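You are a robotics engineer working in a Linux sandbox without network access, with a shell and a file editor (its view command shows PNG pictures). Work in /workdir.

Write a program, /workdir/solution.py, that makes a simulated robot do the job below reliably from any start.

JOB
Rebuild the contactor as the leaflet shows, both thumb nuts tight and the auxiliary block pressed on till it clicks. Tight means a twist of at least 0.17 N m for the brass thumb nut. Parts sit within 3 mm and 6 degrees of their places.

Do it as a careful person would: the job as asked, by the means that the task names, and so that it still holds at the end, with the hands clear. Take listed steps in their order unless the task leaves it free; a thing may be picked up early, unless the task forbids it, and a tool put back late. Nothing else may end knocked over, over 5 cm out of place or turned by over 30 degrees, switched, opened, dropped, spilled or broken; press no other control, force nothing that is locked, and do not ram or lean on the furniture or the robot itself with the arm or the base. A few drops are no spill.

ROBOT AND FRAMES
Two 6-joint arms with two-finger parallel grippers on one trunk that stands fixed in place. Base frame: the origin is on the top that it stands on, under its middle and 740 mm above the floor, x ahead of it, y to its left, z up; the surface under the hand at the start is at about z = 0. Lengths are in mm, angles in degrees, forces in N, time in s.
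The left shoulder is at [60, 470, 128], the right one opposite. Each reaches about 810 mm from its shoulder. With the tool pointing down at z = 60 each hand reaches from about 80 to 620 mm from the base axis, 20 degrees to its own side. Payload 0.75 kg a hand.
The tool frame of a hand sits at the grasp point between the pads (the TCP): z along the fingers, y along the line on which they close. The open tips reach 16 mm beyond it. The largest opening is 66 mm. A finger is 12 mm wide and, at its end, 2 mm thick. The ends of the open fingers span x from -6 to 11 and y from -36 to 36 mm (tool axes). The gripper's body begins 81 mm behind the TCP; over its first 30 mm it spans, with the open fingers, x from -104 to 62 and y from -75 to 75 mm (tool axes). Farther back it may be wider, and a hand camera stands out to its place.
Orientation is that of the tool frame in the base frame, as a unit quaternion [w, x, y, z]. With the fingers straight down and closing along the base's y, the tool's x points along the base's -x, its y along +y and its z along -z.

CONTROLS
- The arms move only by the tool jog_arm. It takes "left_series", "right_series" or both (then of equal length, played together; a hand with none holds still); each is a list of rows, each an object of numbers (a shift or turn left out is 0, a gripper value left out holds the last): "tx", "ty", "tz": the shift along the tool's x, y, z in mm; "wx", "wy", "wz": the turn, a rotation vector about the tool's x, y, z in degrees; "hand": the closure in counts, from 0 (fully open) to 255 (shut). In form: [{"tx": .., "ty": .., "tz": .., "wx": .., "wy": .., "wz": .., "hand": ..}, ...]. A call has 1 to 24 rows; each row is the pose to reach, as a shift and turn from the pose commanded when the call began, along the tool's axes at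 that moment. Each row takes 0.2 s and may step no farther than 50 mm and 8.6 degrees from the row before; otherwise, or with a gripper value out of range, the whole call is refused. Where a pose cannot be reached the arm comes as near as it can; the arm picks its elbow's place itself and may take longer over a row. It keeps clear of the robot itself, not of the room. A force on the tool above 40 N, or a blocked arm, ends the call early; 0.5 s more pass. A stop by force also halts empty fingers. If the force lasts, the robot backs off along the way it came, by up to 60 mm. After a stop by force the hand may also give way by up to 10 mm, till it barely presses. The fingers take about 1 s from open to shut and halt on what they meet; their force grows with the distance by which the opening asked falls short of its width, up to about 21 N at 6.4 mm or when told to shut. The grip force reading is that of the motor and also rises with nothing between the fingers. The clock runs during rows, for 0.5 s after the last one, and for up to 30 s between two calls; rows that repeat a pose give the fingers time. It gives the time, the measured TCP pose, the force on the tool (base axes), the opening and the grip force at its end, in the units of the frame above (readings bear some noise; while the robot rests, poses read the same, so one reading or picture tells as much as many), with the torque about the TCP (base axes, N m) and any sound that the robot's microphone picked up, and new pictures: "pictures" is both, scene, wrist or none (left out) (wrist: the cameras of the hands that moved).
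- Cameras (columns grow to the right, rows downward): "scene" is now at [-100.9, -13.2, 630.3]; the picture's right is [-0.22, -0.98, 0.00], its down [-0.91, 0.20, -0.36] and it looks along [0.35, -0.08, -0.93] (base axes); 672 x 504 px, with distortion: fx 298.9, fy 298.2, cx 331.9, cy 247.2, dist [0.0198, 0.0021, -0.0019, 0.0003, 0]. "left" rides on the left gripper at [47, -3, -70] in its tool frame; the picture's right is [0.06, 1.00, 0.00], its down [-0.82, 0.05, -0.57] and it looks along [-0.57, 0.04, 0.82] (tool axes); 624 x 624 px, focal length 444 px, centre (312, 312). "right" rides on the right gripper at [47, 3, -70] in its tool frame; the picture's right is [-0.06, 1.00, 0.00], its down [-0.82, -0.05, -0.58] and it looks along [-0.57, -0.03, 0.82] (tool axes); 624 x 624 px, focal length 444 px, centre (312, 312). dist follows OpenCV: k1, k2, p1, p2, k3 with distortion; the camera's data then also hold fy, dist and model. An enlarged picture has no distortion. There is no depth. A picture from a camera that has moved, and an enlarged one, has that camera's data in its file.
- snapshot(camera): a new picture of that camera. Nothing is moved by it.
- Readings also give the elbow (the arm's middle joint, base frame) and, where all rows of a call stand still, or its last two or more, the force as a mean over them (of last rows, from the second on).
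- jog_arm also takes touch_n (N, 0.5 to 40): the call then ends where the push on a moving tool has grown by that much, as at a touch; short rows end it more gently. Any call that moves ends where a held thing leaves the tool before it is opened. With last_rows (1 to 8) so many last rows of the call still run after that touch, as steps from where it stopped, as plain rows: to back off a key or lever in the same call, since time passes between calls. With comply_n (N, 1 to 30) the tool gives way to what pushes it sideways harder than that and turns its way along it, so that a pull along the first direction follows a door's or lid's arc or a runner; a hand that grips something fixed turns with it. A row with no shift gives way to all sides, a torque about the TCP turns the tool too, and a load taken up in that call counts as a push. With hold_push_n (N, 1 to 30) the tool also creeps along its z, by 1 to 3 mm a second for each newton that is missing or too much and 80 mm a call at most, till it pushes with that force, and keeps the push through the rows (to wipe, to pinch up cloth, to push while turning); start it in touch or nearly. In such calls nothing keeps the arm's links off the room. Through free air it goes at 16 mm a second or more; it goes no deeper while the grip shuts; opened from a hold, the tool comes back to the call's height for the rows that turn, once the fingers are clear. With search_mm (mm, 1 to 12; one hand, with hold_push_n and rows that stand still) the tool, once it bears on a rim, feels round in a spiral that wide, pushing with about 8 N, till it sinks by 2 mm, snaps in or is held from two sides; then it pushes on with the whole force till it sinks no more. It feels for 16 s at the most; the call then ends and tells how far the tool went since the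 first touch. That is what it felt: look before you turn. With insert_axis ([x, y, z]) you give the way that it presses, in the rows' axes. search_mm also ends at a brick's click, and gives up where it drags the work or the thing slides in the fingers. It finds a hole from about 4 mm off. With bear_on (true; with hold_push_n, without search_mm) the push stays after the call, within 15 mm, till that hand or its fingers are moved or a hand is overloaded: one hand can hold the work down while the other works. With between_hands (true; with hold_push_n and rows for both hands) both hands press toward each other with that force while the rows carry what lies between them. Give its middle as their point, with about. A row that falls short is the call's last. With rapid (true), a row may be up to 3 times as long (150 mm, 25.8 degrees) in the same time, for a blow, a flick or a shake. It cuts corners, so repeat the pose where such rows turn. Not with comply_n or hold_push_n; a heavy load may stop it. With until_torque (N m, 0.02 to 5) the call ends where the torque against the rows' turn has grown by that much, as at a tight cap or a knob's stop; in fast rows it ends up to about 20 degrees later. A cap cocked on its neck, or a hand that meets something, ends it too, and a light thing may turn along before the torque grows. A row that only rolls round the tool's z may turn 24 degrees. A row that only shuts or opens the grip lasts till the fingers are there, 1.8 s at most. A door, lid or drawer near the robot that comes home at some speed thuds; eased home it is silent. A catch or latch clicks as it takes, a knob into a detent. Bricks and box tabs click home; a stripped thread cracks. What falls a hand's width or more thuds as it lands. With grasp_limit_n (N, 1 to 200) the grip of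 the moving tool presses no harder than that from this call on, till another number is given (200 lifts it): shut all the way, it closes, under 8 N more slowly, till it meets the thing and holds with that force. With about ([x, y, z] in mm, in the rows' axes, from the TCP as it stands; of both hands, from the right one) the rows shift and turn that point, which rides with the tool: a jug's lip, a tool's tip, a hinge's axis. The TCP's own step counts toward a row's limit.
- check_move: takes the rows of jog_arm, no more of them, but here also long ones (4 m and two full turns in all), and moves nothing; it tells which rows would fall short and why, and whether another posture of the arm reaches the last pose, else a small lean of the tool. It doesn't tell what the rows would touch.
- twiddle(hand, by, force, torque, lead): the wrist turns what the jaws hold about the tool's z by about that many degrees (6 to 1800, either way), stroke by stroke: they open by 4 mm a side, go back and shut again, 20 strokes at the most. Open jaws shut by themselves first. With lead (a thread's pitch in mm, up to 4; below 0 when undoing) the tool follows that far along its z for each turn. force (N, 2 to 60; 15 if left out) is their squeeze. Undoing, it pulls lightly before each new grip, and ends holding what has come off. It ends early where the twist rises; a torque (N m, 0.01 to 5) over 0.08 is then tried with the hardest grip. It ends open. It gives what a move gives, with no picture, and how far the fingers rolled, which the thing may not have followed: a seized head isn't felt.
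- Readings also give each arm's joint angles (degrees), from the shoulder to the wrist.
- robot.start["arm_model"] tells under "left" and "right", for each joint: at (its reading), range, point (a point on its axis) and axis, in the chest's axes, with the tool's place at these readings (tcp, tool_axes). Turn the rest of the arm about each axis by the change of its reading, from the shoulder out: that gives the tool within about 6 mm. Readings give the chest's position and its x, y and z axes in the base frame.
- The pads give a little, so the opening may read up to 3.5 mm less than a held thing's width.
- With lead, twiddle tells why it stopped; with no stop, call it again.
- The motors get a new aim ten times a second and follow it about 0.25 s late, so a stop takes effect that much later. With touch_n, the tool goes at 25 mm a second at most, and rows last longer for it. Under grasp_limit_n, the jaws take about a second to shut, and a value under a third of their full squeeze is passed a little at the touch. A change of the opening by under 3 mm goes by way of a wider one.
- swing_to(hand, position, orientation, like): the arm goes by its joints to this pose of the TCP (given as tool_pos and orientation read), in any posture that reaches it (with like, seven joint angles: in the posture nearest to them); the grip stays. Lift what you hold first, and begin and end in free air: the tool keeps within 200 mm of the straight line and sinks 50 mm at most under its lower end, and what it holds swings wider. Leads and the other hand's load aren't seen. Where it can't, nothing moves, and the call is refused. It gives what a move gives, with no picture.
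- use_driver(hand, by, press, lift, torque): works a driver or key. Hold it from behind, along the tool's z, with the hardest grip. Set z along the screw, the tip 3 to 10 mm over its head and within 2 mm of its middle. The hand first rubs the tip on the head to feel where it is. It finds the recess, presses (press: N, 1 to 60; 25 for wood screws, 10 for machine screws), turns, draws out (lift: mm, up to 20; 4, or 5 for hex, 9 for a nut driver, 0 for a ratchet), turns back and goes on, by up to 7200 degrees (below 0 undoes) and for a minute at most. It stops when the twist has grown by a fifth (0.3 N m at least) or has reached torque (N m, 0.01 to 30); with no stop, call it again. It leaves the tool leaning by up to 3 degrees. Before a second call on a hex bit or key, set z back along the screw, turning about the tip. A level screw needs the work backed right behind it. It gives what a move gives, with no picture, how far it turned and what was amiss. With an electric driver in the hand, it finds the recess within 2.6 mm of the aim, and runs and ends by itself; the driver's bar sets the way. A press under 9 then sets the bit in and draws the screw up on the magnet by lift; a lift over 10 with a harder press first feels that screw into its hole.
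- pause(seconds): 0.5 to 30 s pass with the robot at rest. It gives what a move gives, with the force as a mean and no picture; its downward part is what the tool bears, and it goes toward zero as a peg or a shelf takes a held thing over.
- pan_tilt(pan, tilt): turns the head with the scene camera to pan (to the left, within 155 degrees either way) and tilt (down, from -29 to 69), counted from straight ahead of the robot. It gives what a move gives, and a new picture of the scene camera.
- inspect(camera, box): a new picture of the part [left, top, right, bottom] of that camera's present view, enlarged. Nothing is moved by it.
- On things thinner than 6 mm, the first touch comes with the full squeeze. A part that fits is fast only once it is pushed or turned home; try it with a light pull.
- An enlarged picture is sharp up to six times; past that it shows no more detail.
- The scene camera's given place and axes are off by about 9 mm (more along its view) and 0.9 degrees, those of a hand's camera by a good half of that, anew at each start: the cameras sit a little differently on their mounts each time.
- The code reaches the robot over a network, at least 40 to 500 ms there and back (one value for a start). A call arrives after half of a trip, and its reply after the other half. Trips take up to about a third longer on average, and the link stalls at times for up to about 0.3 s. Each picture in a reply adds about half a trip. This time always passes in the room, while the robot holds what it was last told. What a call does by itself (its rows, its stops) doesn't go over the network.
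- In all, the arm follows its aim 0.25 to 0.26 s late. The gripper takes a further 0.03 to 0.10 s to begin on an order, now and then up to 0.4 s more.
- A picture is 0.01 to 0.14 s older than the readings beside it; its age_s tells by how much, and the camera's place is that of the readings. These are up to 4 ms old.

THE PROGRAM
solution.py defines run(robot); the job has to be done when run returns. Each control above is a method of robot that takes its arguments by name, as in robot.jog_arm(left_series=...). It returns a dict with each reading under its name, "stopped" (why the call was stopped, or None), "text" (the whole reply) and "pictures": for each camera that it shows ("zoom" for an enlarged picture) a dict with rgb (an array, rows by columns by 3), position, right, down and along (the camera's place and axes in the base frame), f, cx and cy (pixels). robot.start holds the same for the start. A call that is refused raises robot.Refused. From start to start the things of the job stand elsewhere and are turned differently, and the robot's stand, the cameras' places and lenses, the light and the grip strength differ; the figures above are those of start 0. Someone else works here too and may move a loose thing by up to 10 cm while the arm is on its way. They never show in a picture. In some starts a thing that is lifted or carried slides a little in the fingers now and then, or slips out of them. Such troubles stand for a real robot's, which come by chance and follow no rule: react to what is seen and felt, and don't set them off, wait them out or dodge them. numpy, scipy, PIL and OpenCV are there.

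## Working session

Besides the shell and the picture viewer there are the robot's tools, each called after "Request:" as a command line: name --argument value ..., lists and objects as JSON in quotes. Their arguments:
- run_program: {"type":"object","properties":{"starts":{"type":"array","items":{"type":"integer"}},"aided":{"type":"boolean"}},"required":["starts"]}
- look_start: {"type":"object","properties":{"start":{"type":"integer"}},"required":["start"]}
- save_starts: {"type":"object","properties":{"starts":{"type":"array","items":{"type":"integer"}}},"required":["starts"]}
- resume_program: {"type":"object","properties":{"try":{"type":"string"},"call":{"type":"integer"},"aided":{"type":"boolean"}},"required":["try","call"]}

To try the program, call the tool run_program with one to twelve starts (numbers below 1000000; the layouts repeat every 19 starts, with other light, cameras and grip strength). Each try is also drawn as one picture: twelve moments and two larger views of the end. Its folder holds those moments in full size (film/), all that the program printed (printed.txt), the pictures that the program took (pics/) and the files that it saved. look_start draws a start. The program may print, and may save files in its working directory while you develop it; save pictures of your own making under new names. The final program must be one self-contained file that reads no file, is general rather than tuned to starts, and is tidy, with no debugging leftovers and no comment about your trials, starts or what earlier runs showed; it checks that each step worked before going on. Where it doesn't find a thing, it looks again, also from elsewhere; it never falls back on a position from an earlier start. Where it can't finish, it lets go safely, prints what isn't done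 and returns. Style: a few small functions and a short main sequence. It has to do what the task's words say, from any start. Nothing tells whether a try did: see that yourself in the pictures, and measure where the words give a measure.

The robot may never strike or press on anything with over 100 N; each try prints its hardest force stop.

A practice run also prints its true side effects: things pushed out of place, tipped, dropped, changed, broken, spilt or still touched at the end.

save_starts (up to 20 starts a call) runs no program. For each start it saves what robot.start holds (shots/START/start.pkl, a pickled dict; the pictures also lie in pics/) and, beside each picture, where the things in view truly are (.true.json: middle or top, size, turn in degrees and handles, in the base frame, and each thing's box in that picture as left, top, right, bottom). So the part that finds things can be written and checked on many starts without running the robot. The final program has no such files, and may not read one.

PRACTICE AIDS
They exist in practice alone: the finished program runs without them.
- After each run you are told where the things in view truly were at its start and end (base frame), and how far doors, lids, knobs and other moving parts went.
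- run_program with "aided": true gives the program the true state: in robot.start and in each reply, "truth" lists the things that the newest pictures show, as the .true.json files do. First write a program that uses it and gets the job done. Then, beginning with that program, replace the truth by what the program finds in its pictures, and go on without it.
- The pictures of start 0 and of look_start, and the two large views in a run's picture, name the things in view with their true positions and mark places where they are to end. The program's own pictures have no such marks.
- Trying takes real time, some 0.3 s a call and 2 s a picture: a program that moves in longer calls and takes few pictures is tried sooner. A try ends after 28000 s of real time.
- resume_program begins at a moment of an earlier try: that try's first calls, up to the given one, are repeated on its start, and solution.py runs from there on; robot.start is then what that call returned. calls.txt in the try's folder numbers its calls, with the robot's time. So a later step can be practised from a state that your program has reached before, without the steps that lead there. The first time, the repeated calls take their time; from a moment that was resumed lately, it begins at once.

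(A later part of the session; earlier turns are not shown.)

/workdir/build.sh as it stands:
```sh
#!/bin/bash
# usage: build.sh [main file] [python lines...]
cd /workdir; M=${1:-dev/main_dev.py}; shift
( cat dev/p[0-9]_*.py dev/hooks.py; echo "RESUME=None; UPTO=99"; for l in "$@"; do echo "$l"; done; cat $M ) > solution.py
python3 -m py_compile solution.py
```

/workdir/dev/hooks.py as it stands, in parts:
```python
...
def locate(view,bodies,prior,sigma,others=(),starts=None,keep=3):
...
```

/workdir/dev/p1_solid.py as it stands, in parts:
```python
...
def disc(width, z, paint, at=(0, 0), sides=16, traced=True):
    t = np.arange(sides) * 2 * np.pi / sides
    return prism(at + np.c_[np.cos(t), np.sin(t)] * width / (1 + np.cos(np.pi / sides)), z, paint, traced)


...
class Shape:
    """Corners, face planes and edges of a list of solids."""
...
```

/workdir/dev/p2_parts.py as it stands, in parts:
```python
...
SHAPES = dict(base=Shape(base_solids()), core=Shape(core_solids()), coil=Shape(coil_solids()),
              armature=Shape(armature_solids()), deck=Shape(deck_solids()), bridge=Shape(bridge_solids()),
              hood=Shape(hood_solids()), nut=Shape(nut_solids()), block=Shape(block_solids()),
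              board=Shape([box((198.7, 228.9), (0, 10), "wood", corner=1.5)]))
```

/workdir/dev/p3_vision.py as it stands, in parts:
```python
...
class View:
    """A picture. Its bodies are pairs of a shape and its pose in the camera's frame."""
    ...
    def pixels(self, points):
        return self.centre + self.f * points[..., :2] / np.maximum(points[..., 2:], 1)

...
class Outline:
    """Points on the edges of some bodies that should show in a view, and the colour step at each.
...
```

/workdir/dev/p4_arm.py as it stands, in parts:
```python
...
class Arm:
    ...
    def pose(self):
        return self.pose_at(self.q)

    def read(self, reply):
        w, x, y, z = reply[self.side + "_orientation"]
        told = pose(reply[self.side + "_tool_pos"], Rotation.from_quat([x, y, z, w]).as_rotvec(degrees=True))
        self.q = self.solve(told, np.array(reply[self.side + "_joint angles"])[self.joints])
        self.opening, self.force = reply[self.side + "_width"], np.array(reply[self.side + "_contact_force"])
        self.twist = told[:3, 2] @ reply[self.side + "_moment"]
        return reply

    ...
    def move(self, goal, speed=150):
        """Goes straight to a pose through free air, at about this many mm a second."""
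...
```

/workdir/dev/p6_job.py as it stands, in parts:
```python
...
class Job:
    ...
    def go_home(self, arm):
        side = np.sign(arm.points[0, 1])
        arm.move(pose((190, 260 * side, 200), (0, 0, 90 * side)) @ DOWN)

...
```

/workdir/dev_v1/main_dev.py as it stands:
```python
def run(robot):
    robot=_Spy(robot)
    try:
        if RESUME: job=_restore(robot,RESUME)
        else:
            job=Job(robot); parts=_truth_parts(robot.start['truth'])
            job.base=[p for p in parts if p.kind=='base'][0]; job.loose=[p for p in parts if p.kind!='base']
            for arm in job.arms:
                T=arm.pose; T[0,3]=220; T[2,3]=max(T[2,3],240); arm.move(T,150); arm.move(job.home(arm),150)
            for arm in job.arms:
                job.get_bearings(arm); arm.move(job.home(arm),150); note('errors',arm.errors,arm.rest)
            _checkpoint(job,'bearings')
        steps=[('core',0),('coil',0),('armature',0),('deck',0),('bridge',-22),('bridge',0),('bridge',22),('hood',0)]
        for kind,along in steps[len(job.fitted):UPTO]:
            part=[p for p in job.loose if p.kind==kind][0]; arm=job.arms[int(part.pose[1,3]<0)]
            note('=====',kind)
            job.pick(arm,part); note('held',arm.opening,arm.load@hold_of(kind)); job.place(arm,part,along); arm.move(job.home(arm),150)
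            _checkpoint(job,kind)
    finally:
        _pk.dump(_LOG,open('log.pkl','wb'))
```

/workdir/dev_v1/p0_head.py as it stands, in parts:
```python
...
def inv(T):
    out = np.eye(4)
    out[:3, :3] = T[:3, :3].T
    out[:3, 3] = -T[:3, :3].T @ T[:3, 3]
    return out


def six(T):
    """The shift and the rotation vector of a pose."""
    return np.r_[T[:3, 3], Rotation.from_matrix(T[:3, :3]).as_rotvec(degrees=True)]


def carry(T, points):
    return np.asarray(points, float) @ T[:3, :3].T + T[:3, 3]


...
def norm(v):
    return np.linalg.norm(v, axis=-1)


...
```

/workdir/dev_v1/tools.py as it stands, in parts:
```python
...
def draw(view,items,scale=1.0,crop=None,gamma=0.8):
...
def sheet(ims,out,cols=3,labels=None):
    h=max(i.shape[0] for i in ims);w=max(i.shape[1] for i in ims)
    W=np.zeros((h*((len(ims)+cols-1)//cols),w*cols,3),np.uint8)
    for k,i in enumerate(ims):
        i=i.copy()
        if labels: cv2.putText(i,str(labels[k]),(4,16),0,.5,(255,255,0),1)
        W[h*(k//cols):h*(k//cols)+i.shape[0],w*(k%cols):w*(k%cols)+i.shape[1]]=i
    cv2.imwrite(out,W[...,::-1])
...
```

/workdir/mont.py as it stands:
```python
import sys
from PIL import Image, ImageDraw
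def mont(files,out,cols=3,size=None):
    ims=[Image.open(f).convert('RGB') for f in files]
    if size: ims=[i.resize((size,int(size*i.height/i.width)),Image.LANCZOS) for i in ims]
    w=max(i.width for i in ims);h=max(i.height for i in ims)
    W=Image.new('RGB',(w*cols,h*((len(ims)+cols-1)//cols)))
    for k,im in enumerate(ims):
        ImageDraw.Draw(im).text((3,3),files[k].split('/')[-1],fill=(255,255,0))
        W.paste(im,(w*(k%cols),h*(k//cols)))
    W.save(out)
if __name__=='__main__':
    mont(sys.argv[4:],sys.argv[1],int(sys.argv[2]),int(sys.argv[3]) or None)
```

```bash
cd /workdir; cat runs/022_start3/pics/001_scene.json; echo; cat runs/022_start3/pics/008_zoom.json; echo; python3 - <<'E'
import json,glob,numpy as np
for s in range(19):
    t=json.load(open(glob.glob(f'shots/{s}/pics/*scene.true.json')[0]))['things']
    g=lambda k:[x for x in t if k in x['name']]
    b=g('base')[0]; c=np.array(b['centre'][:2]); d=np.array([np.cos(np.radians(b['yaw'])),np.sin(np.radians(b['yaw']))])
    nuts=g('nut'); side=np.sign(g('deck')[0]['centre'][1]); sh=np.array([60,470*side])
    D=lambda p,s=sh: int(np.linalg.norm(np.array(p[:2])-s))
    st=[c+46*d,c-46*d]
    lf=g('leaflet'); 
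    print(s,'base',b['centre'][:2],b['yaw'],'nuts',[D(n['centre']) for n in nuts],'blk',[D(n['centre']) for n in g('aux')],'studs',sorted(D(p) for p in st),'mag',min(D(p,sh*(1,-1)) for p in st),'mast',[int(np.linalg.norm(p)) for p in st],'leaf',lf and (lf[0]['centre'][:2],lf[0]['yaw']), 'x',min(x['centre'][0] for x in t if 'leaf' not in x['name']),max(x['centre'][0] for x in t if 'leaf' not in x['name']),'|y|',max(abs(x['centre'][1]) for x in t))
E
```

```text
{"position": [-98.2, 0.1, 631.1], "right": [0.0011, -1.0, 0.0], "down": [-0.9266, -0.001, -0.3761], "along": [0.3761, 0.0004, -0.9266], "f": 323.5, "cx": 331.9, "cy": 247.2, "fy": 322.8, "dist": [0.0198, 0.0021, -0.0019, 0.0003, 0], "model": "radial", "age_s": 0.023}
{"position": [-98.2, 0.1, 631.1], "right": [0.001, -1.0, 0.0], "down": [-0.9266, -0.0009, -0.3761], "along": [0.3761, 0.0004, -0.9266], "f": 1833.6, "cx": 499.5, "cy": 256.4, "age_s": 0.043}
0 base [181.0, -48.0] -88.0 nuts [142, 130] blk [162] studs [395, 482] mag 486 mast [205, 179] leaf ([395.0, -181.0], -87.0) x 7.0 181.0 |y| 340.0
1 base [142.0, -1.0] -71.0 nuts [193, 163] blk [162] studs [436, 516] mag 432 mast [163, 133] leaf ([372.0, 110.0], -89.0) x -7.0 142.0 |y| 325.0
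2 base [155.0, 38.0] -117.0 nuts [201, 195] blk [223] studs [472, 561] mag 407 mast [134, 192] leaf ([473.0, 58.0], -99.0) x 32.0 203.0 |y| 342.0
3 base [158.0, 60.0] -75.0 nuts [188, 196] blk [238] studs [497, 580] mag 375 mast [170, 179] leaf ([461.0, 98.0], -95.0) x 40.0 205.0 |y| 322.0
4 base [126.0, -4.0] 90.0 nuts [227, 185] blk [159] studs [433, 524] mag 425 mast [132, 135] leaf [] x 47.0 205.0 |y| 311.0
5 base [198.0, 31.0] -70.0 nuts [197, 199] blk [236] studs [482, 557] mag 414 mast [214, 196] leaf ([479.0, 94.0], -100.0) x 29.0 208.0 |y| 331.0
6 base [131.0, 0.0] 84.0 nuts [203, 178] blk [183] studs [430, 519] mag 429 mast [143, 134] leaf [] x 43.0 226.0 |y| 309.0
7 base [149.0, 7.0] -78.0 nuts [189, 171] blk [187] studs [443, 528] mag 425 mast [163, 148] leaf ([391.0, -41.0], -75.0) x 3.0 156.0 |y| 307.0
8 base [150.0, 15.0] -76.0 nuts [192, 180] blk [201] studs [451, 535] mag 417 mast [163, 151] leaf ([471.0, 26.0], -99.0) x 13.0 191.0 |y| 332.0
9 base [168.0, 44.0] -80.0 nuts [233, 240] blk [277] studs [482, 568] mag 393 mast [175, 183] leaf ([450.0, 78.0], -103.0) x 23.0 196.0 |y| 329.0
10 base [134.0, -46.0] -84.0 nuts [137, 128] blk [164] studs [386, 474] mag 475 mast [166, 129] leaf ([427.0, 14.0], -84.0) x 16.0 187.0 |y| 343.0
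11 base [193.0, 61.0] -85.0 nuts [186, 215] blk [273] studs [504, 591] mag 385 mast [197, 217] leaf [] x 45.0 208.0 |y| 351.0
12 base [151.0, 51.0] -116.0 nuts [209, 204] blk [233] studs [484, 573] mag 393 mast [131, 194] leaf [] x 8.0 209.0 |y| 339.0
13 base [165.0, 46.0] -78.0 nuts [217, 213] blk [240] studs [484, 569] mag 390 mast [174, 180] leaf [] x 21.0 188.0 |y| 329.0
14 base [200.0, 38.0] -98.0 nuts [212, 213] blk [247] studs [481, 572] mag 413 mast [193, 222] leaf [] x 35.0 200.0 |y| 321.0
15 base [203.0, 46.0] -107.0 nuts [197, 211] blk [257] studs [489, 581] mag 410 mast [189, 234] leaf ([463.0, -57.0], -77.0) x 24.0 203.0 |y| 339.0
16 base [140.0, 44.0] -86.0 nuts [226, 216] blk [235] studs [475, 565] mag 387 mast [143, 163] leaf [] x 47.0 207.0 |y| 337.0
17 base [159.0, 58.0] -75.0 nuts [232, 238] blk [276] studs [496, 579] mag 377 mast [171, 179] leaf [] x 46.0 203.0 |y| 318.0
18 base [164.0, -40.0] -96.0 nuts [131, 115] blk [146] studs [396, 488] mag 476 mast [180, 168] leaf ([413.0, -122.0], -78.0) x 11.0 195.0 |y| 357.0
```

```bash
cd /workdir; cat > dev/main_tiles.py <<'E'
def run(robot):
    job=Job(robot)
    for arm in job.arms:
        T=arm.pose; T[0,3]=220; T[2,3]=max(T[2,3],240); arm.move(T); job.go_home(arm)
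    tiles=[dict(robot.inspect(camera='scene',box=[l,t,l+184,t+138])['pictures']['zoom']) for t in (128,262) for l in (64,244,424)]
    r=robot.snapshot(camera='scene')
    _pk.dump(dict(tiles=tiles,wide=dict(r['pictures']['scene']),truth=r['truth']),open('tiles.pkl','wb'))
E
./build.sh dev/main_tiles.py _SAVE=False "note=lambda *a:None"
```

```text
(no output)
```

Request:
run_program --starts '[0,1,2,4,6,10,11,12,15,18]' --aided true

```text
start 0: the program ran to its end; ended at 19 s after 12 calls; force stops 0; side effects: none; picture: runs/023_start0/film.png
truly, at the start (base frame, mm): contactor base middle [181.0, -48.0, 57.0], turned -88.0 degrees; iron core middle [18.0, 160.0, 28.0], turned -98.0 degrees; yellow coil middle [86.0, 135.0, 21.0], turned -112.0 degrees; red armature middle [163.0, 130.0, 31.0], turned -108.0 degrees; brown contact deck middle [12.0, -236.0, 16.0], turned -89.0 degrees; grey arc hood middle [102.0, -239.0, 25.0], turned -96.0 degrees; copper contact bridge middle [41.0, 253.0, 15.0], turned -99.0 degrees; copper contact bridge middle [111.0, 235.0, 15.0], turned -116.0 degrees; copper contact bridge middle [181.0, 218.0, 15.0], turned -95.0 degrees; brass thumb nut middle [7.0, -338.0, 18.0], turned -92.0 degrees; brass thumb nut middle [69.0, -340.0, 18.0], turned -92.0 degrees; white auxiliary block middle [149.0, -334.0, 27.0], turned -84.0 degrees; contactor leaflet middle [395.0, -181.0, 133.0], turned -87.0 degrees; magnet board middle [99.0, 189.0, 5.0], turned -104.0 degrees; housing board middle [79.0, -270.0, 9.0], turned -92.0 degrees
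truly, at the end (base frame, mm): contactor base middle [181.0, -48.0, 57.0], turned -88.0 degrees; iron core middle [18.0, 160.0, 28.0], turned -98.0 degrees; yellow coil middle [86.0, 135.0, 21.0], turned -112.0 degrees; red armature middle [163.0, 130.0, 31.0], turned -108.0 degrees; brown contact deck middle [12.0, -236.0, 16.0], turned -89.0 degrees; grey arc hood middle [102.0, -239.0, 25.0], turned -96.0 degrees; copper contact bridge middle [41.0, 253.0, 15.0], turned -99.0 degrees; copper contact bridge middle [111.0, 235.0, 15.0], turned -116.0 degrees; copper contact bridge middle [181.0, 218.0, 15.0], turned -95.0 degrees; brass thumb nut middle [7.0, -338.0, 18.0], turned -92.0 degrees; brass thumb nut middle [69.0, -340.0, 18.0], turned -92.0 degrees; white auxiliary block middle [149.0, -334.0, 27.0], turned -84.0 degrees; housing board middle [79.0, -270.0, 9.0], turned -92.0 degrees; magnet board middle [99.0, 189.0, 5.0], turned -104.0 degrees; contactor leaflet middle [395.0, -181.0, 133.0], turned -87.0 degrees

start 1: the program ran to its end; ended at 16 s after 12 calls; force stops 0; side effects: none; picture: runs/023_start1/film.png
truly, at the start (base frame, mm): contactor base middle [142.0, -1.0, 57.0], turned -71.0 degrees; iron core middle [-7.0, 213.0, 28.0], turned -86.0 degrees; yellow coil middle [65.0, 204.0, 21.0], turned -100.0 degrees; red armature middle [141.0, 215.0, 31.0], turned -96.0 degrees; brown contact deck middle [32.0, -191.0, 16.0], turned -106.0 degrees; grey arc hood middle [117.0, -220.0, 25.0], turned -113.0 degrees; copper contact bridge middle [-4.0, 309.0, 15.0], turned -87.0 degrees; copper contact bridge middle [68.0, 307.0, 15.0], turned -104.0 degrees; copper contact bridge middle [140.0, 305.0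, 15.0], turned -83.0 degrees; brass thumb nut middle [-3.0, -287.0, 18.0], turned -109.0 degrees; brass thumb nut middle [56.0, -307.0, 18.0], turned -109.0 degrees; white auxiliary block middle [134.0, -325.0, 27.0], turned -101.0 degrees; contactor leaflet middle [372.0, 110.0, 133.0], turned -89.0 degrees; magnet board middle [66.0, 259.0, 5.0], turned -92.0 degrees; housing board middle [86.0, -243.0, 9.0], turned -109.0 degrees
truly, at the end (base frame, mm): contactor base middle [142.0, -1.0, 57.0], turned -71.0 degrees; iron core middle [-7.0, 213.0, 28.0], turned -86.0 degrees; yellow coil middle [65.0, 204.0, 21.0], turned -100.0 degrees; red armature middle [141.0, 215.0, 31.0], turned -96.0 degrees; brown contact deck middle [32.0, -191.0, 16.0], turned -106.0 degrees; grey arc hood middle [117.0, -220.0, 25.0], turned -113.0 degrees; copper contact bridge middle [-4.0, 309.0, 15.0], turned -87.0 degrees; copper contact bridge middle [68.0, 307.0, 15.0], turned -104.0 degrees; copper contact bridge middle [140.0, 305.0, 15.0], turned -83.0 degrees; brass thumb nut middle [-3.0, -287.0, 18.0], turned -109.0 degrees; brass thumb nut middle [56.0, -307.0, 18.0], turned -109.0 degrees; white auxiliary block middle [134.0, -325.0, 27.0], turned -101.0 degrees; housing board middle [86.0, -243.0, 9.0], turned -109.0 degrees; magnet board middle [66.0, 259.0, 5.0], turned -92.0 degrees; contactor leaflet middle [372.0, 110.0, 133.0], turned -89.0 degrees

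start 2: the program ran to its end; ended at 18 s after 12 calls; force stops 0; side effects: none; picture: runs/023_start2/film.png
truly, at the start (base frame, mm): contactor base middle [155.0, 38.0, 57.0], turned -117.0 degrees; iron core middle [48.0, 224.0, 28.0], turned -75.0 degrees; yellow coil middle [120.0, 228.0, 21.0], turned -89.0 degrees; red armature middle [193.0, 253.0, 31.0], turned -85.0 degrees; brown contact deck middle [92.0, -171.0, 16.0], turned -102.0 degrees; grey arc hood middle [179.0, -194.0, 25.0], turned -109.0 degrees; copper contact bridge middle [32.0, 319.0, 15.0], turned -76.0 degrees; copper contact bridge middle [103.0, 330.0, 15.0], turned -93.0 degrees; copper contact bridge middle [174.0, 342.0, 15.0], turned -72.0 degrees; brass thumb nut middle [64.0, -269.0, 18.0], turned -105.0 degrees; brass thumb nut middle [123.0, -285.0, 18.0], turned -105.0 degrees; white auxiliary block middle [203.0, -298.0, 27.0], turned -97.0 degrees; magnet board middle [111.0, 283.0, 5.0], turned -81.0 degrees; housing board middle [149.0, -219.0, 9.0], turned -105.0 degrees; contactor leaflet middle [473.0, 58.0, 133.0], turned -99.0 degrees
truly, at the end (base frame, mm): contactor base middle [155.0, 38.0, 57.0], turned -117.0 degrees; iron core middle [48.0, 224.0, 28.0], turned -75.0 degrees; yellow coil middle [120.0, 228.0, 21.0], turned -89.0 degrees; red armature middle [193.0, 253.0, 31.0], turned -85.0 degrees; brown contact deck middle [92.0, -171.0, 16.0], turned -102.0 degrees; grey arc hood middle [179.0, -194.0, 25.0], turned -109.0 degrees; copper contact bridge middle [32.0, 319.0, 15.0], turned -76.0 degrees; copper contact bridge middle [103.0, 330.0, 15.0], turned -93.0 degrees; copper contact bridge middle [174.0, 342.0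, 15.0], turned -72.0 degrees; brass thumb nut middle [64.0, -269.0, 18.0], turned -105.0 degrees; brass thumb nut middle [123.0, -285.0, 18.0], turned -105.0 degrees; white auxiliary block middle [203.0, -298.0, 27.0], turned -97.0 degrees; housing board middle [149.0, -219.0, 9.0], turned -105.0 degrees; magnet board middle [111.0, 283.0, 5.0], turned -81.0 degrees; contactor leaflet middle [473.0, 58.0, 133.0], turned -99.0 degrees

start 4: the program ran to its end; ended at 21 s after 12 calls; force stops 0; side effects: none; picture: runs/023_start4/film.png
truly, at the start (base frame, mm): contactor base middle [126.0, -4.0, 57.0], turned 90.0 degrees; iron core middle [199.0, -203.0, 28.0], turned 91.0 degrees; yellow coil middle [128.0, -190.0, 21.0], turned 77.0 degrees; red armature middle [51.0, -196.0, 31.0], turned 81.0 degrees; brown contact deck middle [187.0, 195.0, 16.0], turned 84.0 degrees; grey arc hood middle [98.0, 210.0, 25.0], turned 77.0 degrees; copper contact bridge middle [191.0, -299.0, 15.0], turned 90.0 degrees; copper contact bridge middle [119.0, -293.0, 15.0], turned 73.0 degrees; copper contact bridge middle [47.0, -286.0, 15.0], turned 94.0 degrees; brass thumb nut middle [205.0, 295.0, 18.0], turned 81.0 degrees; brass thumb nut middle [144.0, 305.0, 18.0], turned 81.0 degrees; white auxiliary block middle [64.0, 311.0, 27.0], turned 89.0 degrees; magnet board middle [123.0, -245.0, 5.0], turned 85.0 degrees; housing board middle [125.0, 238.0, 9.0], turned 81.0 degrees
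truly, at the end (base frame, mm): contactor base middle [126.0, -4.0, 57.0], turned 90.0 degrees; iron core middle [199.0, -203.0, 28.0], turned 91.0 degrees; yellow coil middle [128.0, -190.0, 21.0], turned 77.0 degrees; red armature middle [51.0, -196.0, 31.0], turned 81.0 degrees; brown contact deck middle [187.0, 195.0, 16.0], turned 84.0 degrees; grey arc hood middle [98.0, 210.0, 25.0], turned 77.0 degrees; copper contact bridge middle [191.0, -299.0, 15.0], turned 90.0 degrees; copper contact bridge middle [119.0, -293.0, 15.0], turned 73.0 degrees; copper contact bridge middle [47.0, -286.0, 15.0], turned 94.0 degrees; brass thumb nut middle [205.0, 295.0, 18.0], turned 81.0 degrees; brass thumb nut middle [144.0, 305.0, 18.0], turned 81.0 degrees; white auxiliary block middle [64.0, 311.0, 27.0], turned 89.0 degrees; magnet board middle [123.0, -245.0, 5.0], turned 85.0 degrees; housing board middle [125.0, 238.0, 9.0], turned 81.0 degrees; contactor leaflet middle [-176.0, 51.0, 133.0], turned 91.0 degrees

start 6: the program ran to its end; ended at 16 s after 12 calls; force stops 0; side effects: none; picture: runs/023_start6/film.png
truly, at the start (base frame, mm): contactor base middle [131.0, 0.0, 57.0], turned 84.0 degrees; iron core middle [218.0, -173.0, 28.0], turned 100.0 degrees; yellow coil middle [146.0, -172.0, 21.0], turned 86.0 degrees; red armature middle [71.0, -191.0, 31.0], turned 90.0 degrees; brown contact deck middle [191.0, 207.0, 16.0], turned 98.0 degrees; grey arc hood middle [102.0, 198.0, 25.0], turned 91.0 degrees; copper contact bridge middle [226.0, -269.0, 15.0], turned 99.0 degrees; copper contact bridge middle [154.0, -275.0, 15.0], turned 82.0 degrees; copper contact bridge middle [82.0, -280.0, 15.0], turned 103.0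 degrees; brass thumb nut middle [184.0, 309.0, 18.0], turned 95.0 degrees; brass thumb nut middle [122.0, 303.0, 18.0], turned 95.0 degrees; white auxiliary block middle [43.0, 287.0, 27.0], turned 103.0 degrees; magnet board middle [150.0, -227.0, 5.0], turned 94.0 degrees; housing board middle [121.0, 232.0, 9.0], turned 95.0 degrees
truly, at the end (base frame, mm): contactor base middle [131.0, 0.0, 57.0], turned 84.0 degrees; iron core middle [218.0, -173.0, 28.0], turned 100.0 degrees; yellow coil middle [146.0, -172.0, 21.0], turned 86.0 degrees; red armature middle [71.0, -191.0, 31.0], turned 90.0 degrees; brown contact deck middle [191.0, 207.0, 16.0], turned 98.0 degrees; grey arc hood middle [102.0, 198.0, 25.0], turned 91.0 degrees; copper contact bridge middle [226.0, -269.0, 15.0], turned 99.0 degrees; copper contact bridge middle [154.0, -275.0, 15.0], turned 82.0 degrees; copper contact bridge middle [82.0, -280.0, 15.0], turned 103.0 degrees; brass thumb nut middle [184.0, 309.0, 18.0], turned 95.0 degrees; brass thumb nut middle [122.0, 303.0, 18.0], turned 95.0 degrees; white auxiliary block middle [43.0, 287.0, 27.0], turned 103.0 degrees; magnet board middle [150.0, -227.0, 5.0], turned 94.0 degrees; housing board middle [121.0, 232.0, 9.0], turned 95.0 degrees

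start 10: the program ran to its end; ended at 18 s after 12 calls; force stops 0; side effects: none; picture: runs/023_start10/film.png
truly, at the start (base frame, mm): contactor base middle [134.0, -46.0, 57.0], turned -84.0 degrees; iron core middle [28.0, 152.0, 28.0], turned -95.0 degrees; yellow coil middle [97.0, 131.0, 21.0], turned -109.0 degrees; red armature middle [174.0, 130.0, 31.0], turned -105.0 degrees; brown contact deck middle [22.0, -239.0, 16.0], turned -89.0 degrees; grey arc hood middle [112.0, -242.0, 25.0], turned -96.0 degrees; copper contact bridge middle [46.0, 246.0, 15.0], turned -96.0 degrees; copper contact bridge middle [116.0, 232.0, 15.0], turned -113.0 degrees; copper contact bridge middle [187.0, 219.0, 15.0], turned -92.0 degrees; brass thumb nut middle [16.0, -340.0, 18.0], turned -92.0 degrees; brass thumb nut middle [78.0, -343.0, 18.0], turned -92.0 degrees; white auxiliary block middle [158.0, -338.0, 27.0], turned -84.0 degrees; contactor leaflet middle [427.0, 14.0, 133.0], turned -84.0 degrees; housing board middle [89.0, -273.0, 9.0], turned -92.0 degrees; magnet board middle [107.0, 185.0, 5.0], turned -101.0 degrees
truly, at the end (base frame, mm): contactor base middle [134.0, -46.0, 57.0], turned -84.0 degrees; iron core middle [28.0, 152.0, 28.0], turned -95.0 degrees; yellow coil middle [97.0, 131.0, 21.0], turned -109.0 degrees; red armature middle [174.0, 130.0, 31.0], turned -105.0 degrees; brown contact deck middle [22.0, -239.0, 16.0], turned -89.0 degrees; grey arc hood middle [112.0, -242.0, 25.0], turned -96.0 degrees; copper contact bridge middle [46.0, 246.0, 15.0], turned -96.0 degrees; copper contact bridge middle [116.0, 232.0, 15.0], turned -113.0 degrees; copper contact bridge middle [187.0, 219.0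, 15.0], turned -92.0 degrees; brass thumb nut middle [16.0, -340.0, 18.0], turned -92.0 degrees; brass thumb nut middle [78.0, -343.0, 18.0], turned -92.0 degrees; white auxiliary block middle [158.0, -338.0, 27.0], turned -84.0 degrees; housing board middle [89.0, -273.0, 9.0], turned -92.0 degrees; magnet board middle [107.0, 185.0, 5.0], turned -101.0 degrees; contactor leaflet middle [427.0, 14.0, 133.0], turned -84.0 degrees

start 11: the program ran to its end; ended at 21 s after 12 calls; force stops 0; side effects: none; picture: runs/023_start11/film.png
truly, at the start (base frame, mm): contactor base middle [193.0, 61.0, 57.0], turned -85.0 degrees; iron core middle [63.0, 229.0, 28.0], turned -73.0 degrees; yellow coil middle [135.0, 236.0, 21.0], turned -87.0 degrees; red armature middle [208.0, 263.0, 31.0], turned -83.0 degrees; brown contact deck middle [45.0, -185.0, 16.0], turned -71.0 degrees; grey arc hood middle [132.0, -161.0, 25.0], turned -78.0 degrees; copper contact bridge middle [45.0, 323.0, 15.0], turned -74.0 degrees; copper contact bridge middle [116.0, 337.0, 15.0], turned -91.0 degrees; copper contact bridge middle [187.0, 351.0, 15.0], turned -70.0 degrees; brass thumb nut middle [71.0, -284.0, 18.0], turned -74.0 degrees; brass thumb nut middle [131.0, -267.0, 18.0], turned -74.0 degrees; white auxiliary block middle [205.0, -238.0, 27.0], turned -66.0 degrees; magnet board middle [125.0, 290.0, 5.0], turned -79.0 degrees; housing board middle [119.0, -198.0, 9.0], turned -74.0 degrees
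truly, at the end (base frame, mm): contactor base middle [193.0, 61.0, 57.0], turned -85.0 degrees; iron core middle [63.0, 229.0, 28.0], turned -73.0 degrees; yellow coil middle [135.0, 236.0, 21.0], turned -87.0 degrees; red armature middle [208.0, 263.0, 31.0], turned -83.0 degrees; brown contact deck middle [45.0, -185.0, 16.0], turned -71.0 degrees; grey arc hood middle [132.0, -161.0, 25.0], turned -78.0 degrees; copper contact bridge middle [45.0, 323.0, 15.0], turned -74.0 degrees; copper contact bridge middle [116.0, 337.0, 15.0], turned -91.0 degrees; copper contact bridge middle [187.0, 351.0, 15.0], turned -70.0 degrees; brass thumb nut middle [71.0, -284.0, 18.0], turned -74.0 degrees; brass thumb nut middle [131.0, -267.0, 18.0], turned -74.0 degrees; white auxiliary block middle [205.0, -238.0, 27.0], turned -66.0 degrees; magnet board middle [125.0, 290.0, 5.0], turned -79.0 degrees; housing board middle [119.0, -198.0, 9.0], turned -74.0 degrees; contactor leaflet middle [472.0, 48.0, 133.0], turned -75.0 degrees

start 12: the program ran to its end; ended at 18 s after 12 calls; force stops 0; side effects: none; picture: runs/023_start12/film.png
truly, at the start (base frame, mm): contactor base middle [151.0, 51.0, 57.0], turned -116.0 degrees; iron core middle [61.0, 240.0, 28.0], turned -83.0 degrees; yellow coil middle [133.0, 235.0, 21.0], turned -97.0 degrees; red armature middle [209.0, 249.0, 31.0], turned -93.0 degrees; brown contact deck middle [8.0, -165.0, 16.0], turned -85.0 degrees; grey arc hood middle [98.0, -163.0, 25.0], turned -92.0 degrees; copper contact bridge middle [59.0, 336.0, 15.0], turned -84.0 degrees; copper contact bridge middle [131.0, 338.0, 15.0], turned -101.0 degrees; copper contact bridge middle [203.0, 339.0,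 15.0], turned -80.0 degrees; brass thumb nut middle [9.0, -267.0, 18.0], turned -88.0 degrees; brass thumb nut middle [71.0, -266.0, 18.0], turned -88.0 degrees; white auxiliary block middle [150.0, -255.0, 27.0], turned -80.0 degrees; magnet board middle [132.0, 290.0, 5.0], turned -89.0 degrees
truly, at the end (base frame, mm): contactor base middle [151.0, 51.0, 57.0], turned -116.0 degrees; iron core middle [61.0, 240.0, 28.0], turned -83.0 degrees; yellow coil middle [133.0, 235.0, 21.0], turned -97.0 degrees; red armature middle [209.0, 249.0, 31.0], turned -93.0 degrees; brown contact deck middle [8.0, -165.0, 16.0], turned -85.0 degrees; grey arc hood middle [98.0, -163.0, 25.0], turned -92.0 degrees; copper contact bridge middle [59.0, 336.0, 15.0], turned -84.0 degrees; copper contact bridge middle [131.0, 338.0, 15.0], turned -101.0 degrees; copper contact bridge middle [203.0, 339.0, 15.0], turned -80.0 degrees; brass thumb nut middle [9.0, -267.0, 18.0], turned -88.0 degrees; brass thumb nut middle [71.0, -266.0, 18.0], turned -88.0 degrees; white auxiliary block middle [150.0, -255.0, 27.0], turned -80.0 degrees; magnet board middle [132.0, 290.0, 5.0], turned -89.0 degrees; housing board middle [77.0, -195.0, 9.0], turned -88.0 degrees; contactor leaflet middle [414.0, -12.0, 133.0], turned -91.0 degrees

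start 15: the program ran to its end; ended at 20 s after 12 calls; force stops 0; side effects: none; picture: runs/023_start15/film.png
truly, at the start (base frame, mm): contactor base middle [203.0, 46.0, 57.0], turned -107.0 degrees; iron core middle [39.0, 244.0, 28.0], turned -90.0 degrees; yellow coil middle [110.0, 229.0, 21.0], turned -104.0 degrees; red armature middle [187.0, 234.0, 31.0], turned -100.0 degrees; brown contact deck middle [24.0, -174.0, 16.0], turned -77.0 degrees; grey arc hood middle [112.0, -157.0, 25.0], turned -84.0 degrees; copper contact bridge middle [50.0, 339.0, 15.0], turned -91.0 degrees; copper contact bridge middle [121.0, 331.0, 15.0], turned -108.0 degrees; copper contact bridge middle [193.0, 323.0, 15.0], turned -87.0 degrees; brass thumb nut middle [40.0, -274.0, 18.0], turned -80.0 degrees; brass thumb nut middle [101.0, -263.0, 18.0], turned -80.0 degrees; white auxiliary block middle [178.0, -241.0, 27.0], turned -72.0 degrees; magnet board middle [116.0, 284.0, 5.0], turned -96.0 degrees; contactor leaflet middle [463.0, -57.0, 133.0], turned -77.0 degrees
truly, at the end (base frame, mm): contactor base middle [203.0, 46.0, 57.0], turned -107.0 degrees; iron core middle [39.0, 244.0, 28.0], turned -90.0 degrees; yellow coil middle [110.0, 229.0, 21.0], turned -104.0 degrees; red armature middle [187.0, 234.0, 31.0], turned -100.0 degrees; brown contact deck middle [24.0, -174.0, 16.0], turned -77.0 degrees; grey arc hood middle [112.0, -157.0, 25.0], turned -84.0 degrees; copper contact bridge middle [50.0, 339.0, 15.0], turned -91.0 degrees; copper contact bridge middle [121.0, 331.0, 15.0], turned -108.0 degrees; copper contact bridge middle [193.0, 323.0, 15.0], turned -87.0 degrees; brass thumb nut middle [40.0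, -274.0, 18.0], turned -80.0 degrees; brass thumb nut middle [101.0, -263.0, 18.0], turned -80.0 degrees; white auxiliary block middle [178.0, -241.0, 27.0], turned -72.0 degrees; magnet board middle [116.0, 284.0, 5.0], turned -96.0 degrees; housing board middle [96.0, -193.0, 9.0], turned -80.0 degrees; contactor leaflet middle [463.0, -57.0, 133.0], turned -77.0 degrees

start 18: the program ran to its end; ended at 18 s after 12 calls; force stops 0; side effects: none; picture: runs/023_start18/film.png
truly, at the start (base frame, mm): contactor base middle [164.0, -40.0, 57.0], turned -96.0 degrees; iron core middle [52.0, 137.0, 28.0], turned -72.0 degrees; yellow coil middle [124.0, 145.0, 21.0], turned -86.0 degrees; red armature middle [195.0, 173.0, 31.0], turned -82.0 degrees; brown contact deck middle [26.0, -247.0, 16.0], turned -94.0 degrees; grey arc hood middle [115.0, -258.0, 25.0], turned -101.0 degrees; copper contact bridge middle [32.0, 230.0, 15.0], turned -73.0 degrees; copper contact bridge middle [102.0, 245.0, 15.0], turned -90.0 degrees; copper contact bridge middle [173.0, 260.0, 15.0], turned -69.0 degrees; brass thumb nut middle [11.0, -348.0, 18.0], turned -97.0 degrees; brass thumb nut middle [73.0, -355.0, 18.0], turned -97.0 degrees; white auxiliary block middle [153.0, -357.0, 27.0], turned -89.0 degrees; contactor leaflet middle [413.0, -122.0, 133.0], turned -78.0 degrees; magnet board middle [112.0, 198.0, 5.0], turned -78.0 degrees; housing board middle [90.0, -287.0, 9.0], turned -97.0 degrees
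truly, at the end (base frame, mm): contactor base middle [164.0, -40.0, 57.0], turned -96.0 degrees; iron core middle [52.0, 137.0, 28.0], turned -72.0 degrees; yellow coil middle [124.0, 145.0, 21.0], turned -86.0 degrees; red armature middle [195.0, 173.0, 31.0], turned -82.0 degrees; brown contact deck middle [26.0, -247.0, 16.0], turned -94.0 degrees; grey arc hood middle [115.0, -258.0, 25.0], turned -101.0 degrees; copper contact bridge middle [32.0, 230.0, 15.0], turned -73.0 degrees; copper contact bridge middle [102.0, 245.0, 15.0], turned -90.0 degrees; copper contact bridge middle [173.0, 260.0, 15.0], turned -69.0 degrees; brass thumb nut middle [11.0, -348.0, 18.0], turned -97.0 degrees; brass thumb nut middle [73.0, -355.0, 18.0], turned -97.0 degrees; white auxiliary block middle [153.0, -357.0, 27.0], turned -89.0 degrees; housing board middle [90.0, -287.0, 9.0], turned -97.0 degrees; magnet board middle [112.0, 198.0, 5.0], turned -78.0 degrees; contactor leaflet middle [413.0, -122.0, 133.0], turned -78.0 degrees
```

```bash
cd /workdir; cat dev/tools.py; cat > dev/top.py <<'E'
import sys,pickle,glob
src=''.join(open(f).read() for f in sorted(glob.glob('/workdir/dev/p[0-3]_*.py')))
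exec(src)
def top_view(tiles):
    tiles=[View(t) for t in tiles]
    eye=pose(tiles[0].told[:3,3],(0,0,-90))@pose(turn=(180,0,0))
    f,size=900,(1360,680); centre=np.array([680,660])
    K=lambda f,c: np.array([[f,0,c[0]],[0,f,c[1]],[0,0,1]])
    rgb=np.zeros(size[::-1]+(3,),np.uint8)
    for t in tiles:
        H=K(f,centre)@eye[:3,:3].T@t.told[:3,:3]@np.linalg.inv(K(t.f,t.centre))
        cv2.warpPerspective(cv2.GaussianBlur(t.rgb,(0,0),.5),H,size,rgb,cv2.INTER_LINEAR,cv2.BORDER_TRANSPARENT)
    return View(dict(rgb=rgb,f=f,cx=centre[0]+.5,cy=centre[1]+.5,position=eye[:3,3],right=eye[:3,0],down=eye[:3,1],along=eye[:3,2]))
if __name__=='__main__':
    for d in sorted(glob.glob('/workdir/runs/023_*')):
        D=pickle.load(open(d+'/tiles.pkl','rb')); v=top_view(D['tiles']); cv2.imwrite('/tmp/top_%s.png'%d.split('start')[1],v.rgb[...,::-1])
E
python3 dev/top.py; python3 mont.py /tmp/m.png 2 1000 /tmp/top_{0,1,2,4,10,11,12,18}.png
```

```text
import sys,pickle,json,time
for f in ('p0_head','p1_solid','p2_parts','p3_vision'): exec(open(f'/workdir/dev/{f}.py').read())
np.set_printoptions(suppress=True,linewidth=200,precision=2)
def draw(view,items,scale=1.0,crop=None,gamma=0.8):
    im=(255*(view.rgb/255.)**gamma).astype(np.uint8)
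    o=np.zeros(2)
    if crop is not None:
        im=im[crop[1]:crop[3],crop[0]:crop[2]]; o=np.array(crop[:2])
    im=cv2.resize(im,None,fx=scale,fy=scale,interpolation=cv2.INTER_CUBIC)
    for ol,T,col in items:
        if len(ol.points)==0: continue
        s,a,_=ol.project(view,T)
        for p in (s-o+.5)*scale-.5: cv2.circle(im,(int(p[0]*16),int(p[1]*16)),12,col,-1,cv2.LINE_AA,4)
    return im
def sheet(ims,out,cols=3,labels=None):
    h=max(i.shape[0] for i in ims);w=max(i.shape[1] for i in ims)
    W=np.zeros((h*((len(ims)+cols-1)//cols),w*cols,3),np.uint8)
    for k,i in enumerate(ims):
        i=i.copy()
        if labels: cv2.putText(i,str(labels[k]),(4,16),0,.5,(255,255,0),1)
        W[h*(k//cols):h*(k//cols)+i.shape[0],w*(k%cols):w*(k%cols)+i.shape[1]]=i
    cv2.imwrite(out,W[...,::-1])
def loadpic(path):
    p=json.load(open(path+'.json')); p['rgb']=cv2.imread(path+'.png')[...,::-1].copy(); return p
def mount(h):
    s=1 if h=='left' else -1
    T=np.eye(4); U,_,V=np.linalg.svd(np.array([[.0603*s,.9982,0],[-.8168,.0495*s,-.5748],[-.5738,.0346*s,.8183]]).T); T[:3,:3]=U@V; T[:3,3]=[47,-3*s,-70]; return T
def adj(T):
    A=np.zeros((6,6));R=T[:3,:3];p=T[:3,3]
    A[:3,:3]=A[3:,3:]=R; A[:3,3:]=np.radians(np.array([[0,-p[2],p[1]],[p[2],0,-p[0]],[-p[1],p[0],0]])@R); return A
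```

View /tmp/m.png

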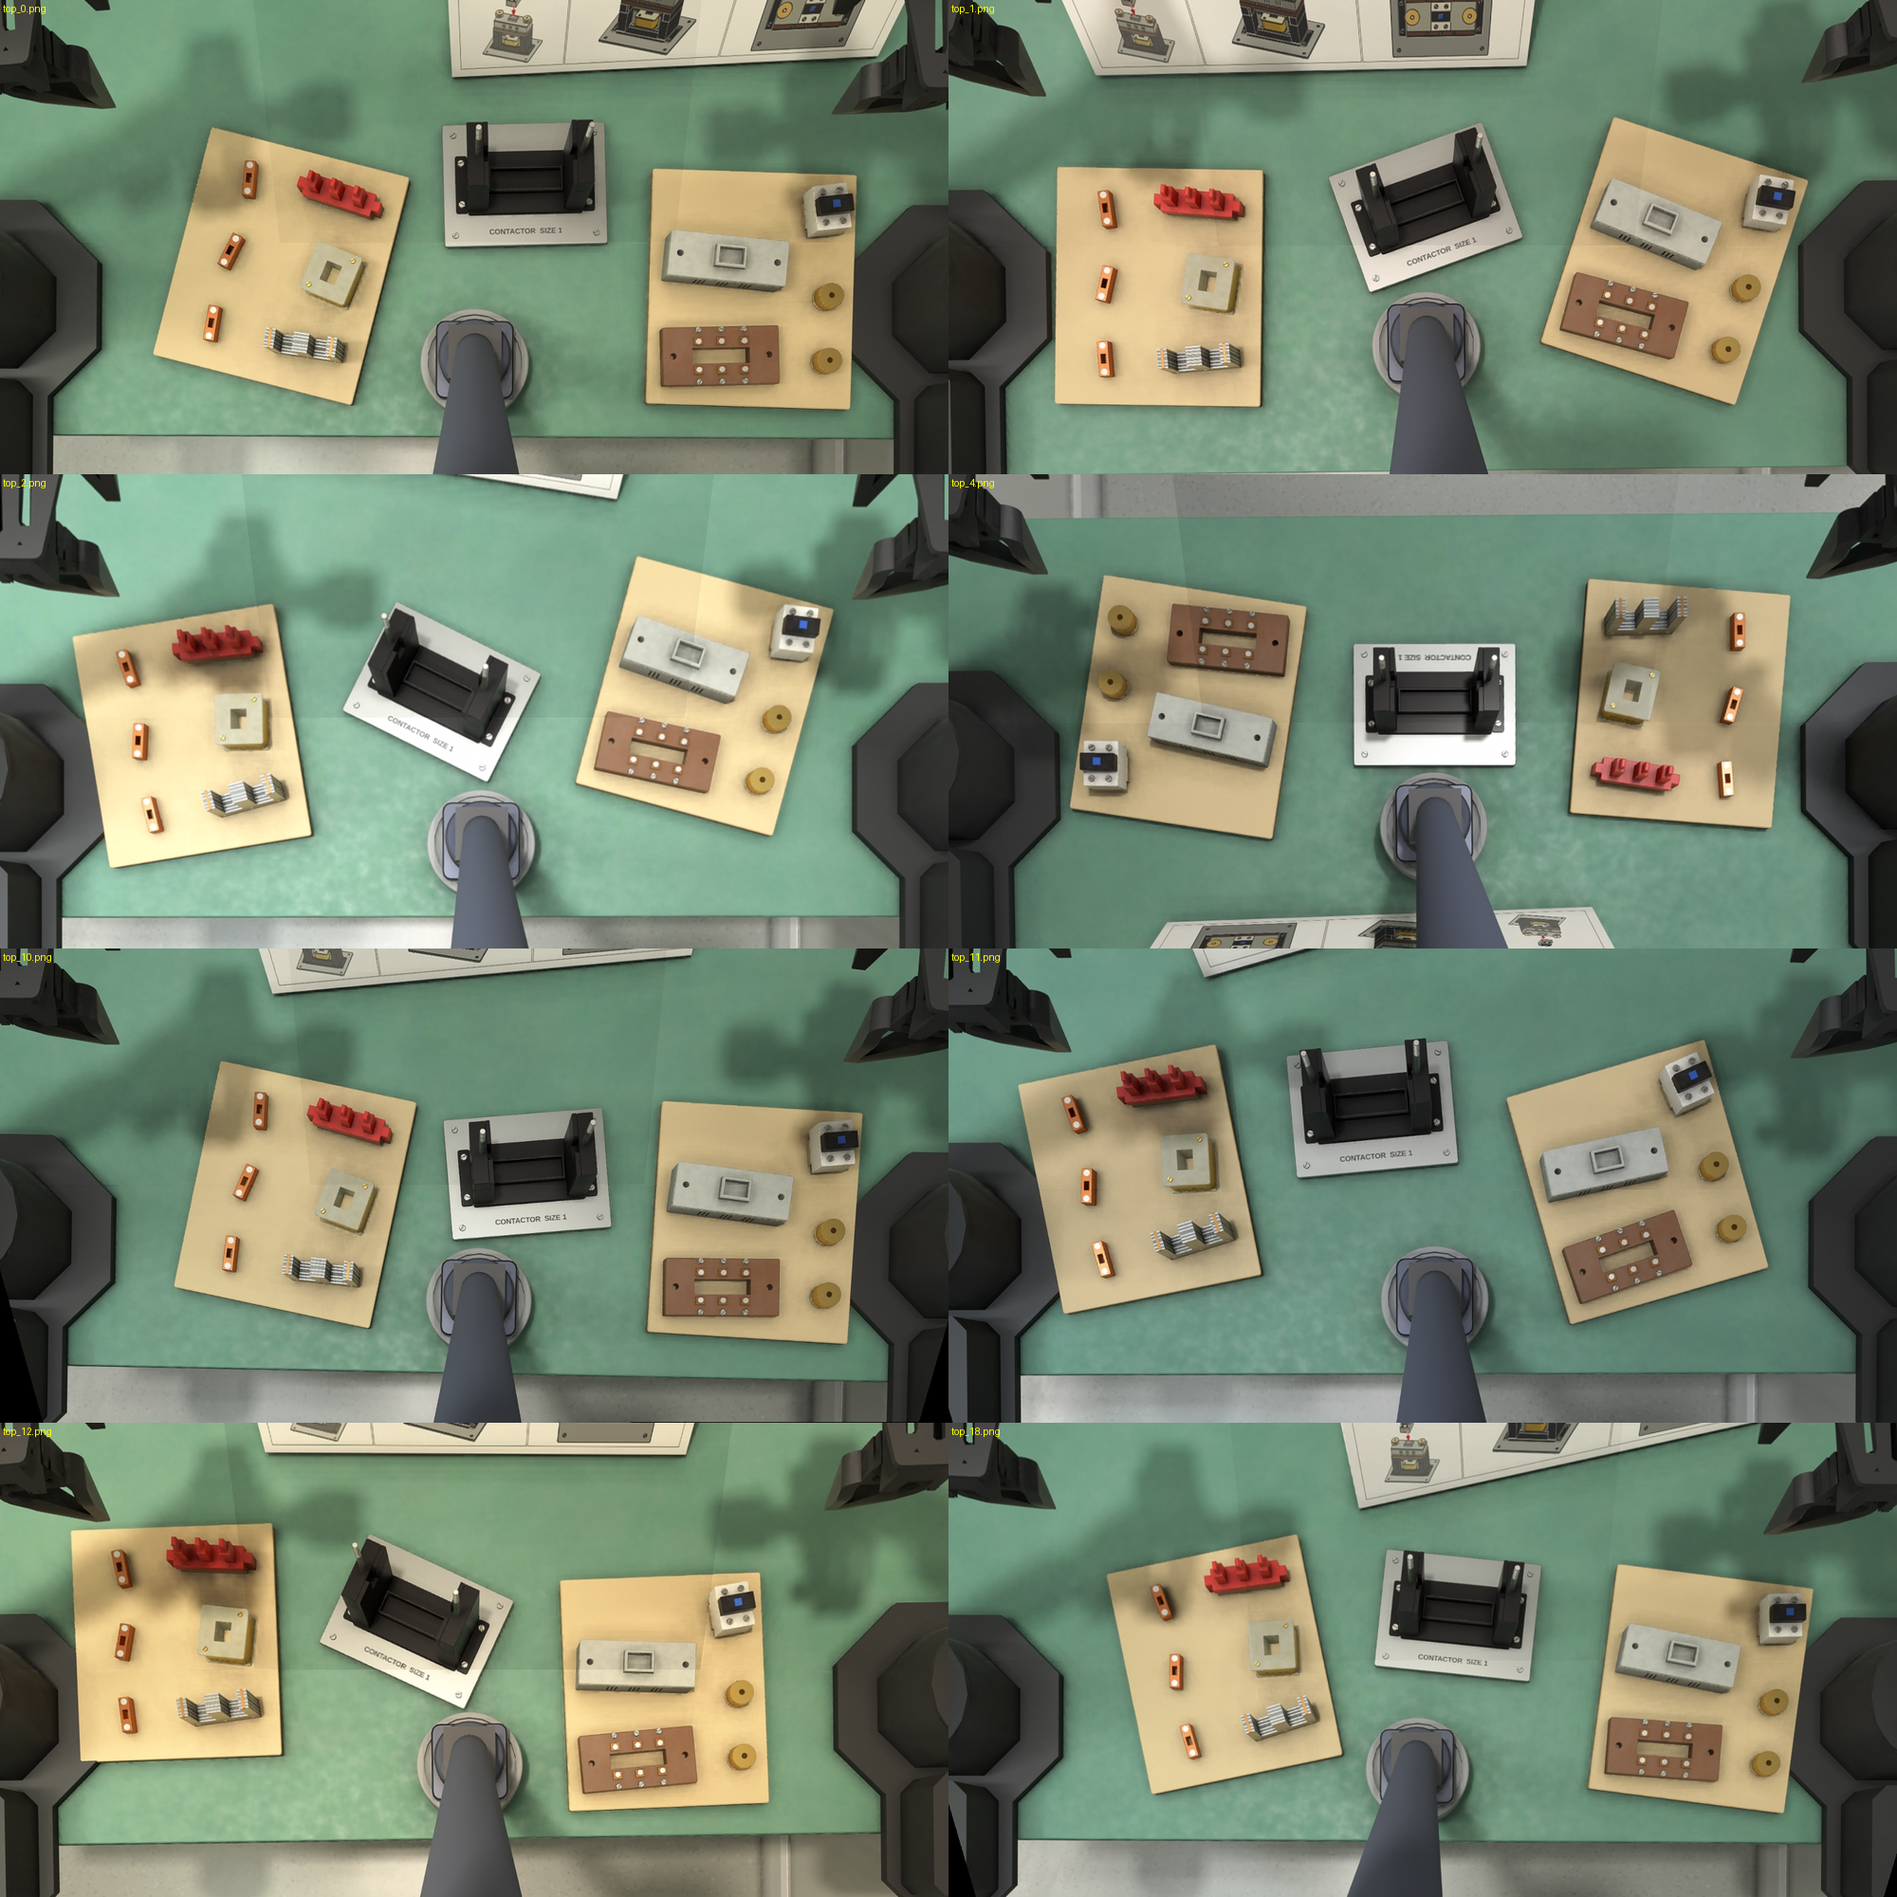

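```bash
cd /workdir; export OMP_NUM_THREADS=1 OPENBLAS_NUM_THREADS=1; cat > /tmp/t1.py <<'E'
exec(open('/workdir/dev/top.py').read().split("if __name__")[0])
exec(open('/workdir/dev/tools.py').read().split('\n',2)[2])
ims=[]
def truth_bodies(truth):
    out=[]
    for t in truth:
        for key,kind in (('board','board'),('base','base'),('core','core'),('coil','coil'),('armature','armature'),('deck','deck'),('hood','hood'),('bridge','bridge'),('nut','nut'),('auxiliary','block')):
            if key in t['name']: out.append((kind,pose(t['centre'][:2]+[t['foot_top_z'][0]],(0,0,t['yaw'])))); break
    return out
if __name__=='__main__':
  for d in sorted(glob.glob('/workdir/runs/023_*')):
    D=pickle.load(open(d+'/tiles.pkl','rb')); v=top_view(D['tiles'])
    B=[(SHAPES[k],T) for k,T in truth_bodies(D['truth'])]
    T,cov,q=locate(v,B,inv(v.told),[15,15,15,1.2,1.2,1.2],starts=[inv(v.told)@pose((0,0,z),(0,0,a)) for z in (-15,0,15) for a in (-1.2,0,1.2)])
    print(d[-7:],round(q,2),six(v.told@T))
    c=v.pixels(carry(T,[0,0,0])).astype(int)
    im=draw(v,[(Outline(v,[(Shape([disc(100,(0,10),'plate',sides=48)]),np.eye(4))],T),T,(255,0,0))],2.2,(c[0]-110,c[1]-110,c[0]+110,c[1]+110))
    if im.size: ims.append(im)
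  sheet(ims[:4],'/tmp/m.png',4)
E
python3 /tmp/t1.py
```

```text
_start0 0.73 [-8.42 -0.34 10.01  0.23  0.32 -0.21]
_start1 0.72 [ 6.94 -3.12 10.81  0.24 -0.25  0.7 ]
start10 0.71 [ 4.51 -4.13 -4.43 -0.05 -0.7  -1.14]
start11 0.7 [  2.91 -11.55   6.47  -0.69  -0.68   0.13]
start12 0.7 [13.06  4.43 -3.02  0.19 -0.25  0.86]
start15 0.64 [-3.6  -3.47 13.05 -0.15 -0.48 -0.  ]
start18 0.71 [ 14.59   5.51 -24.82  -0.42  -0.23  -0.33]
_start2 0.68 [-14.07  -6.13   7.35  -0.07  -0.23   0.1 ]
_start4 0.62 [ 2.3  -9.14  5.13  0.28 -0.49  0.69]
_start6 0.65 [ -3.72 -12.53  18.92  -1.4    0.13  -0.23]
```

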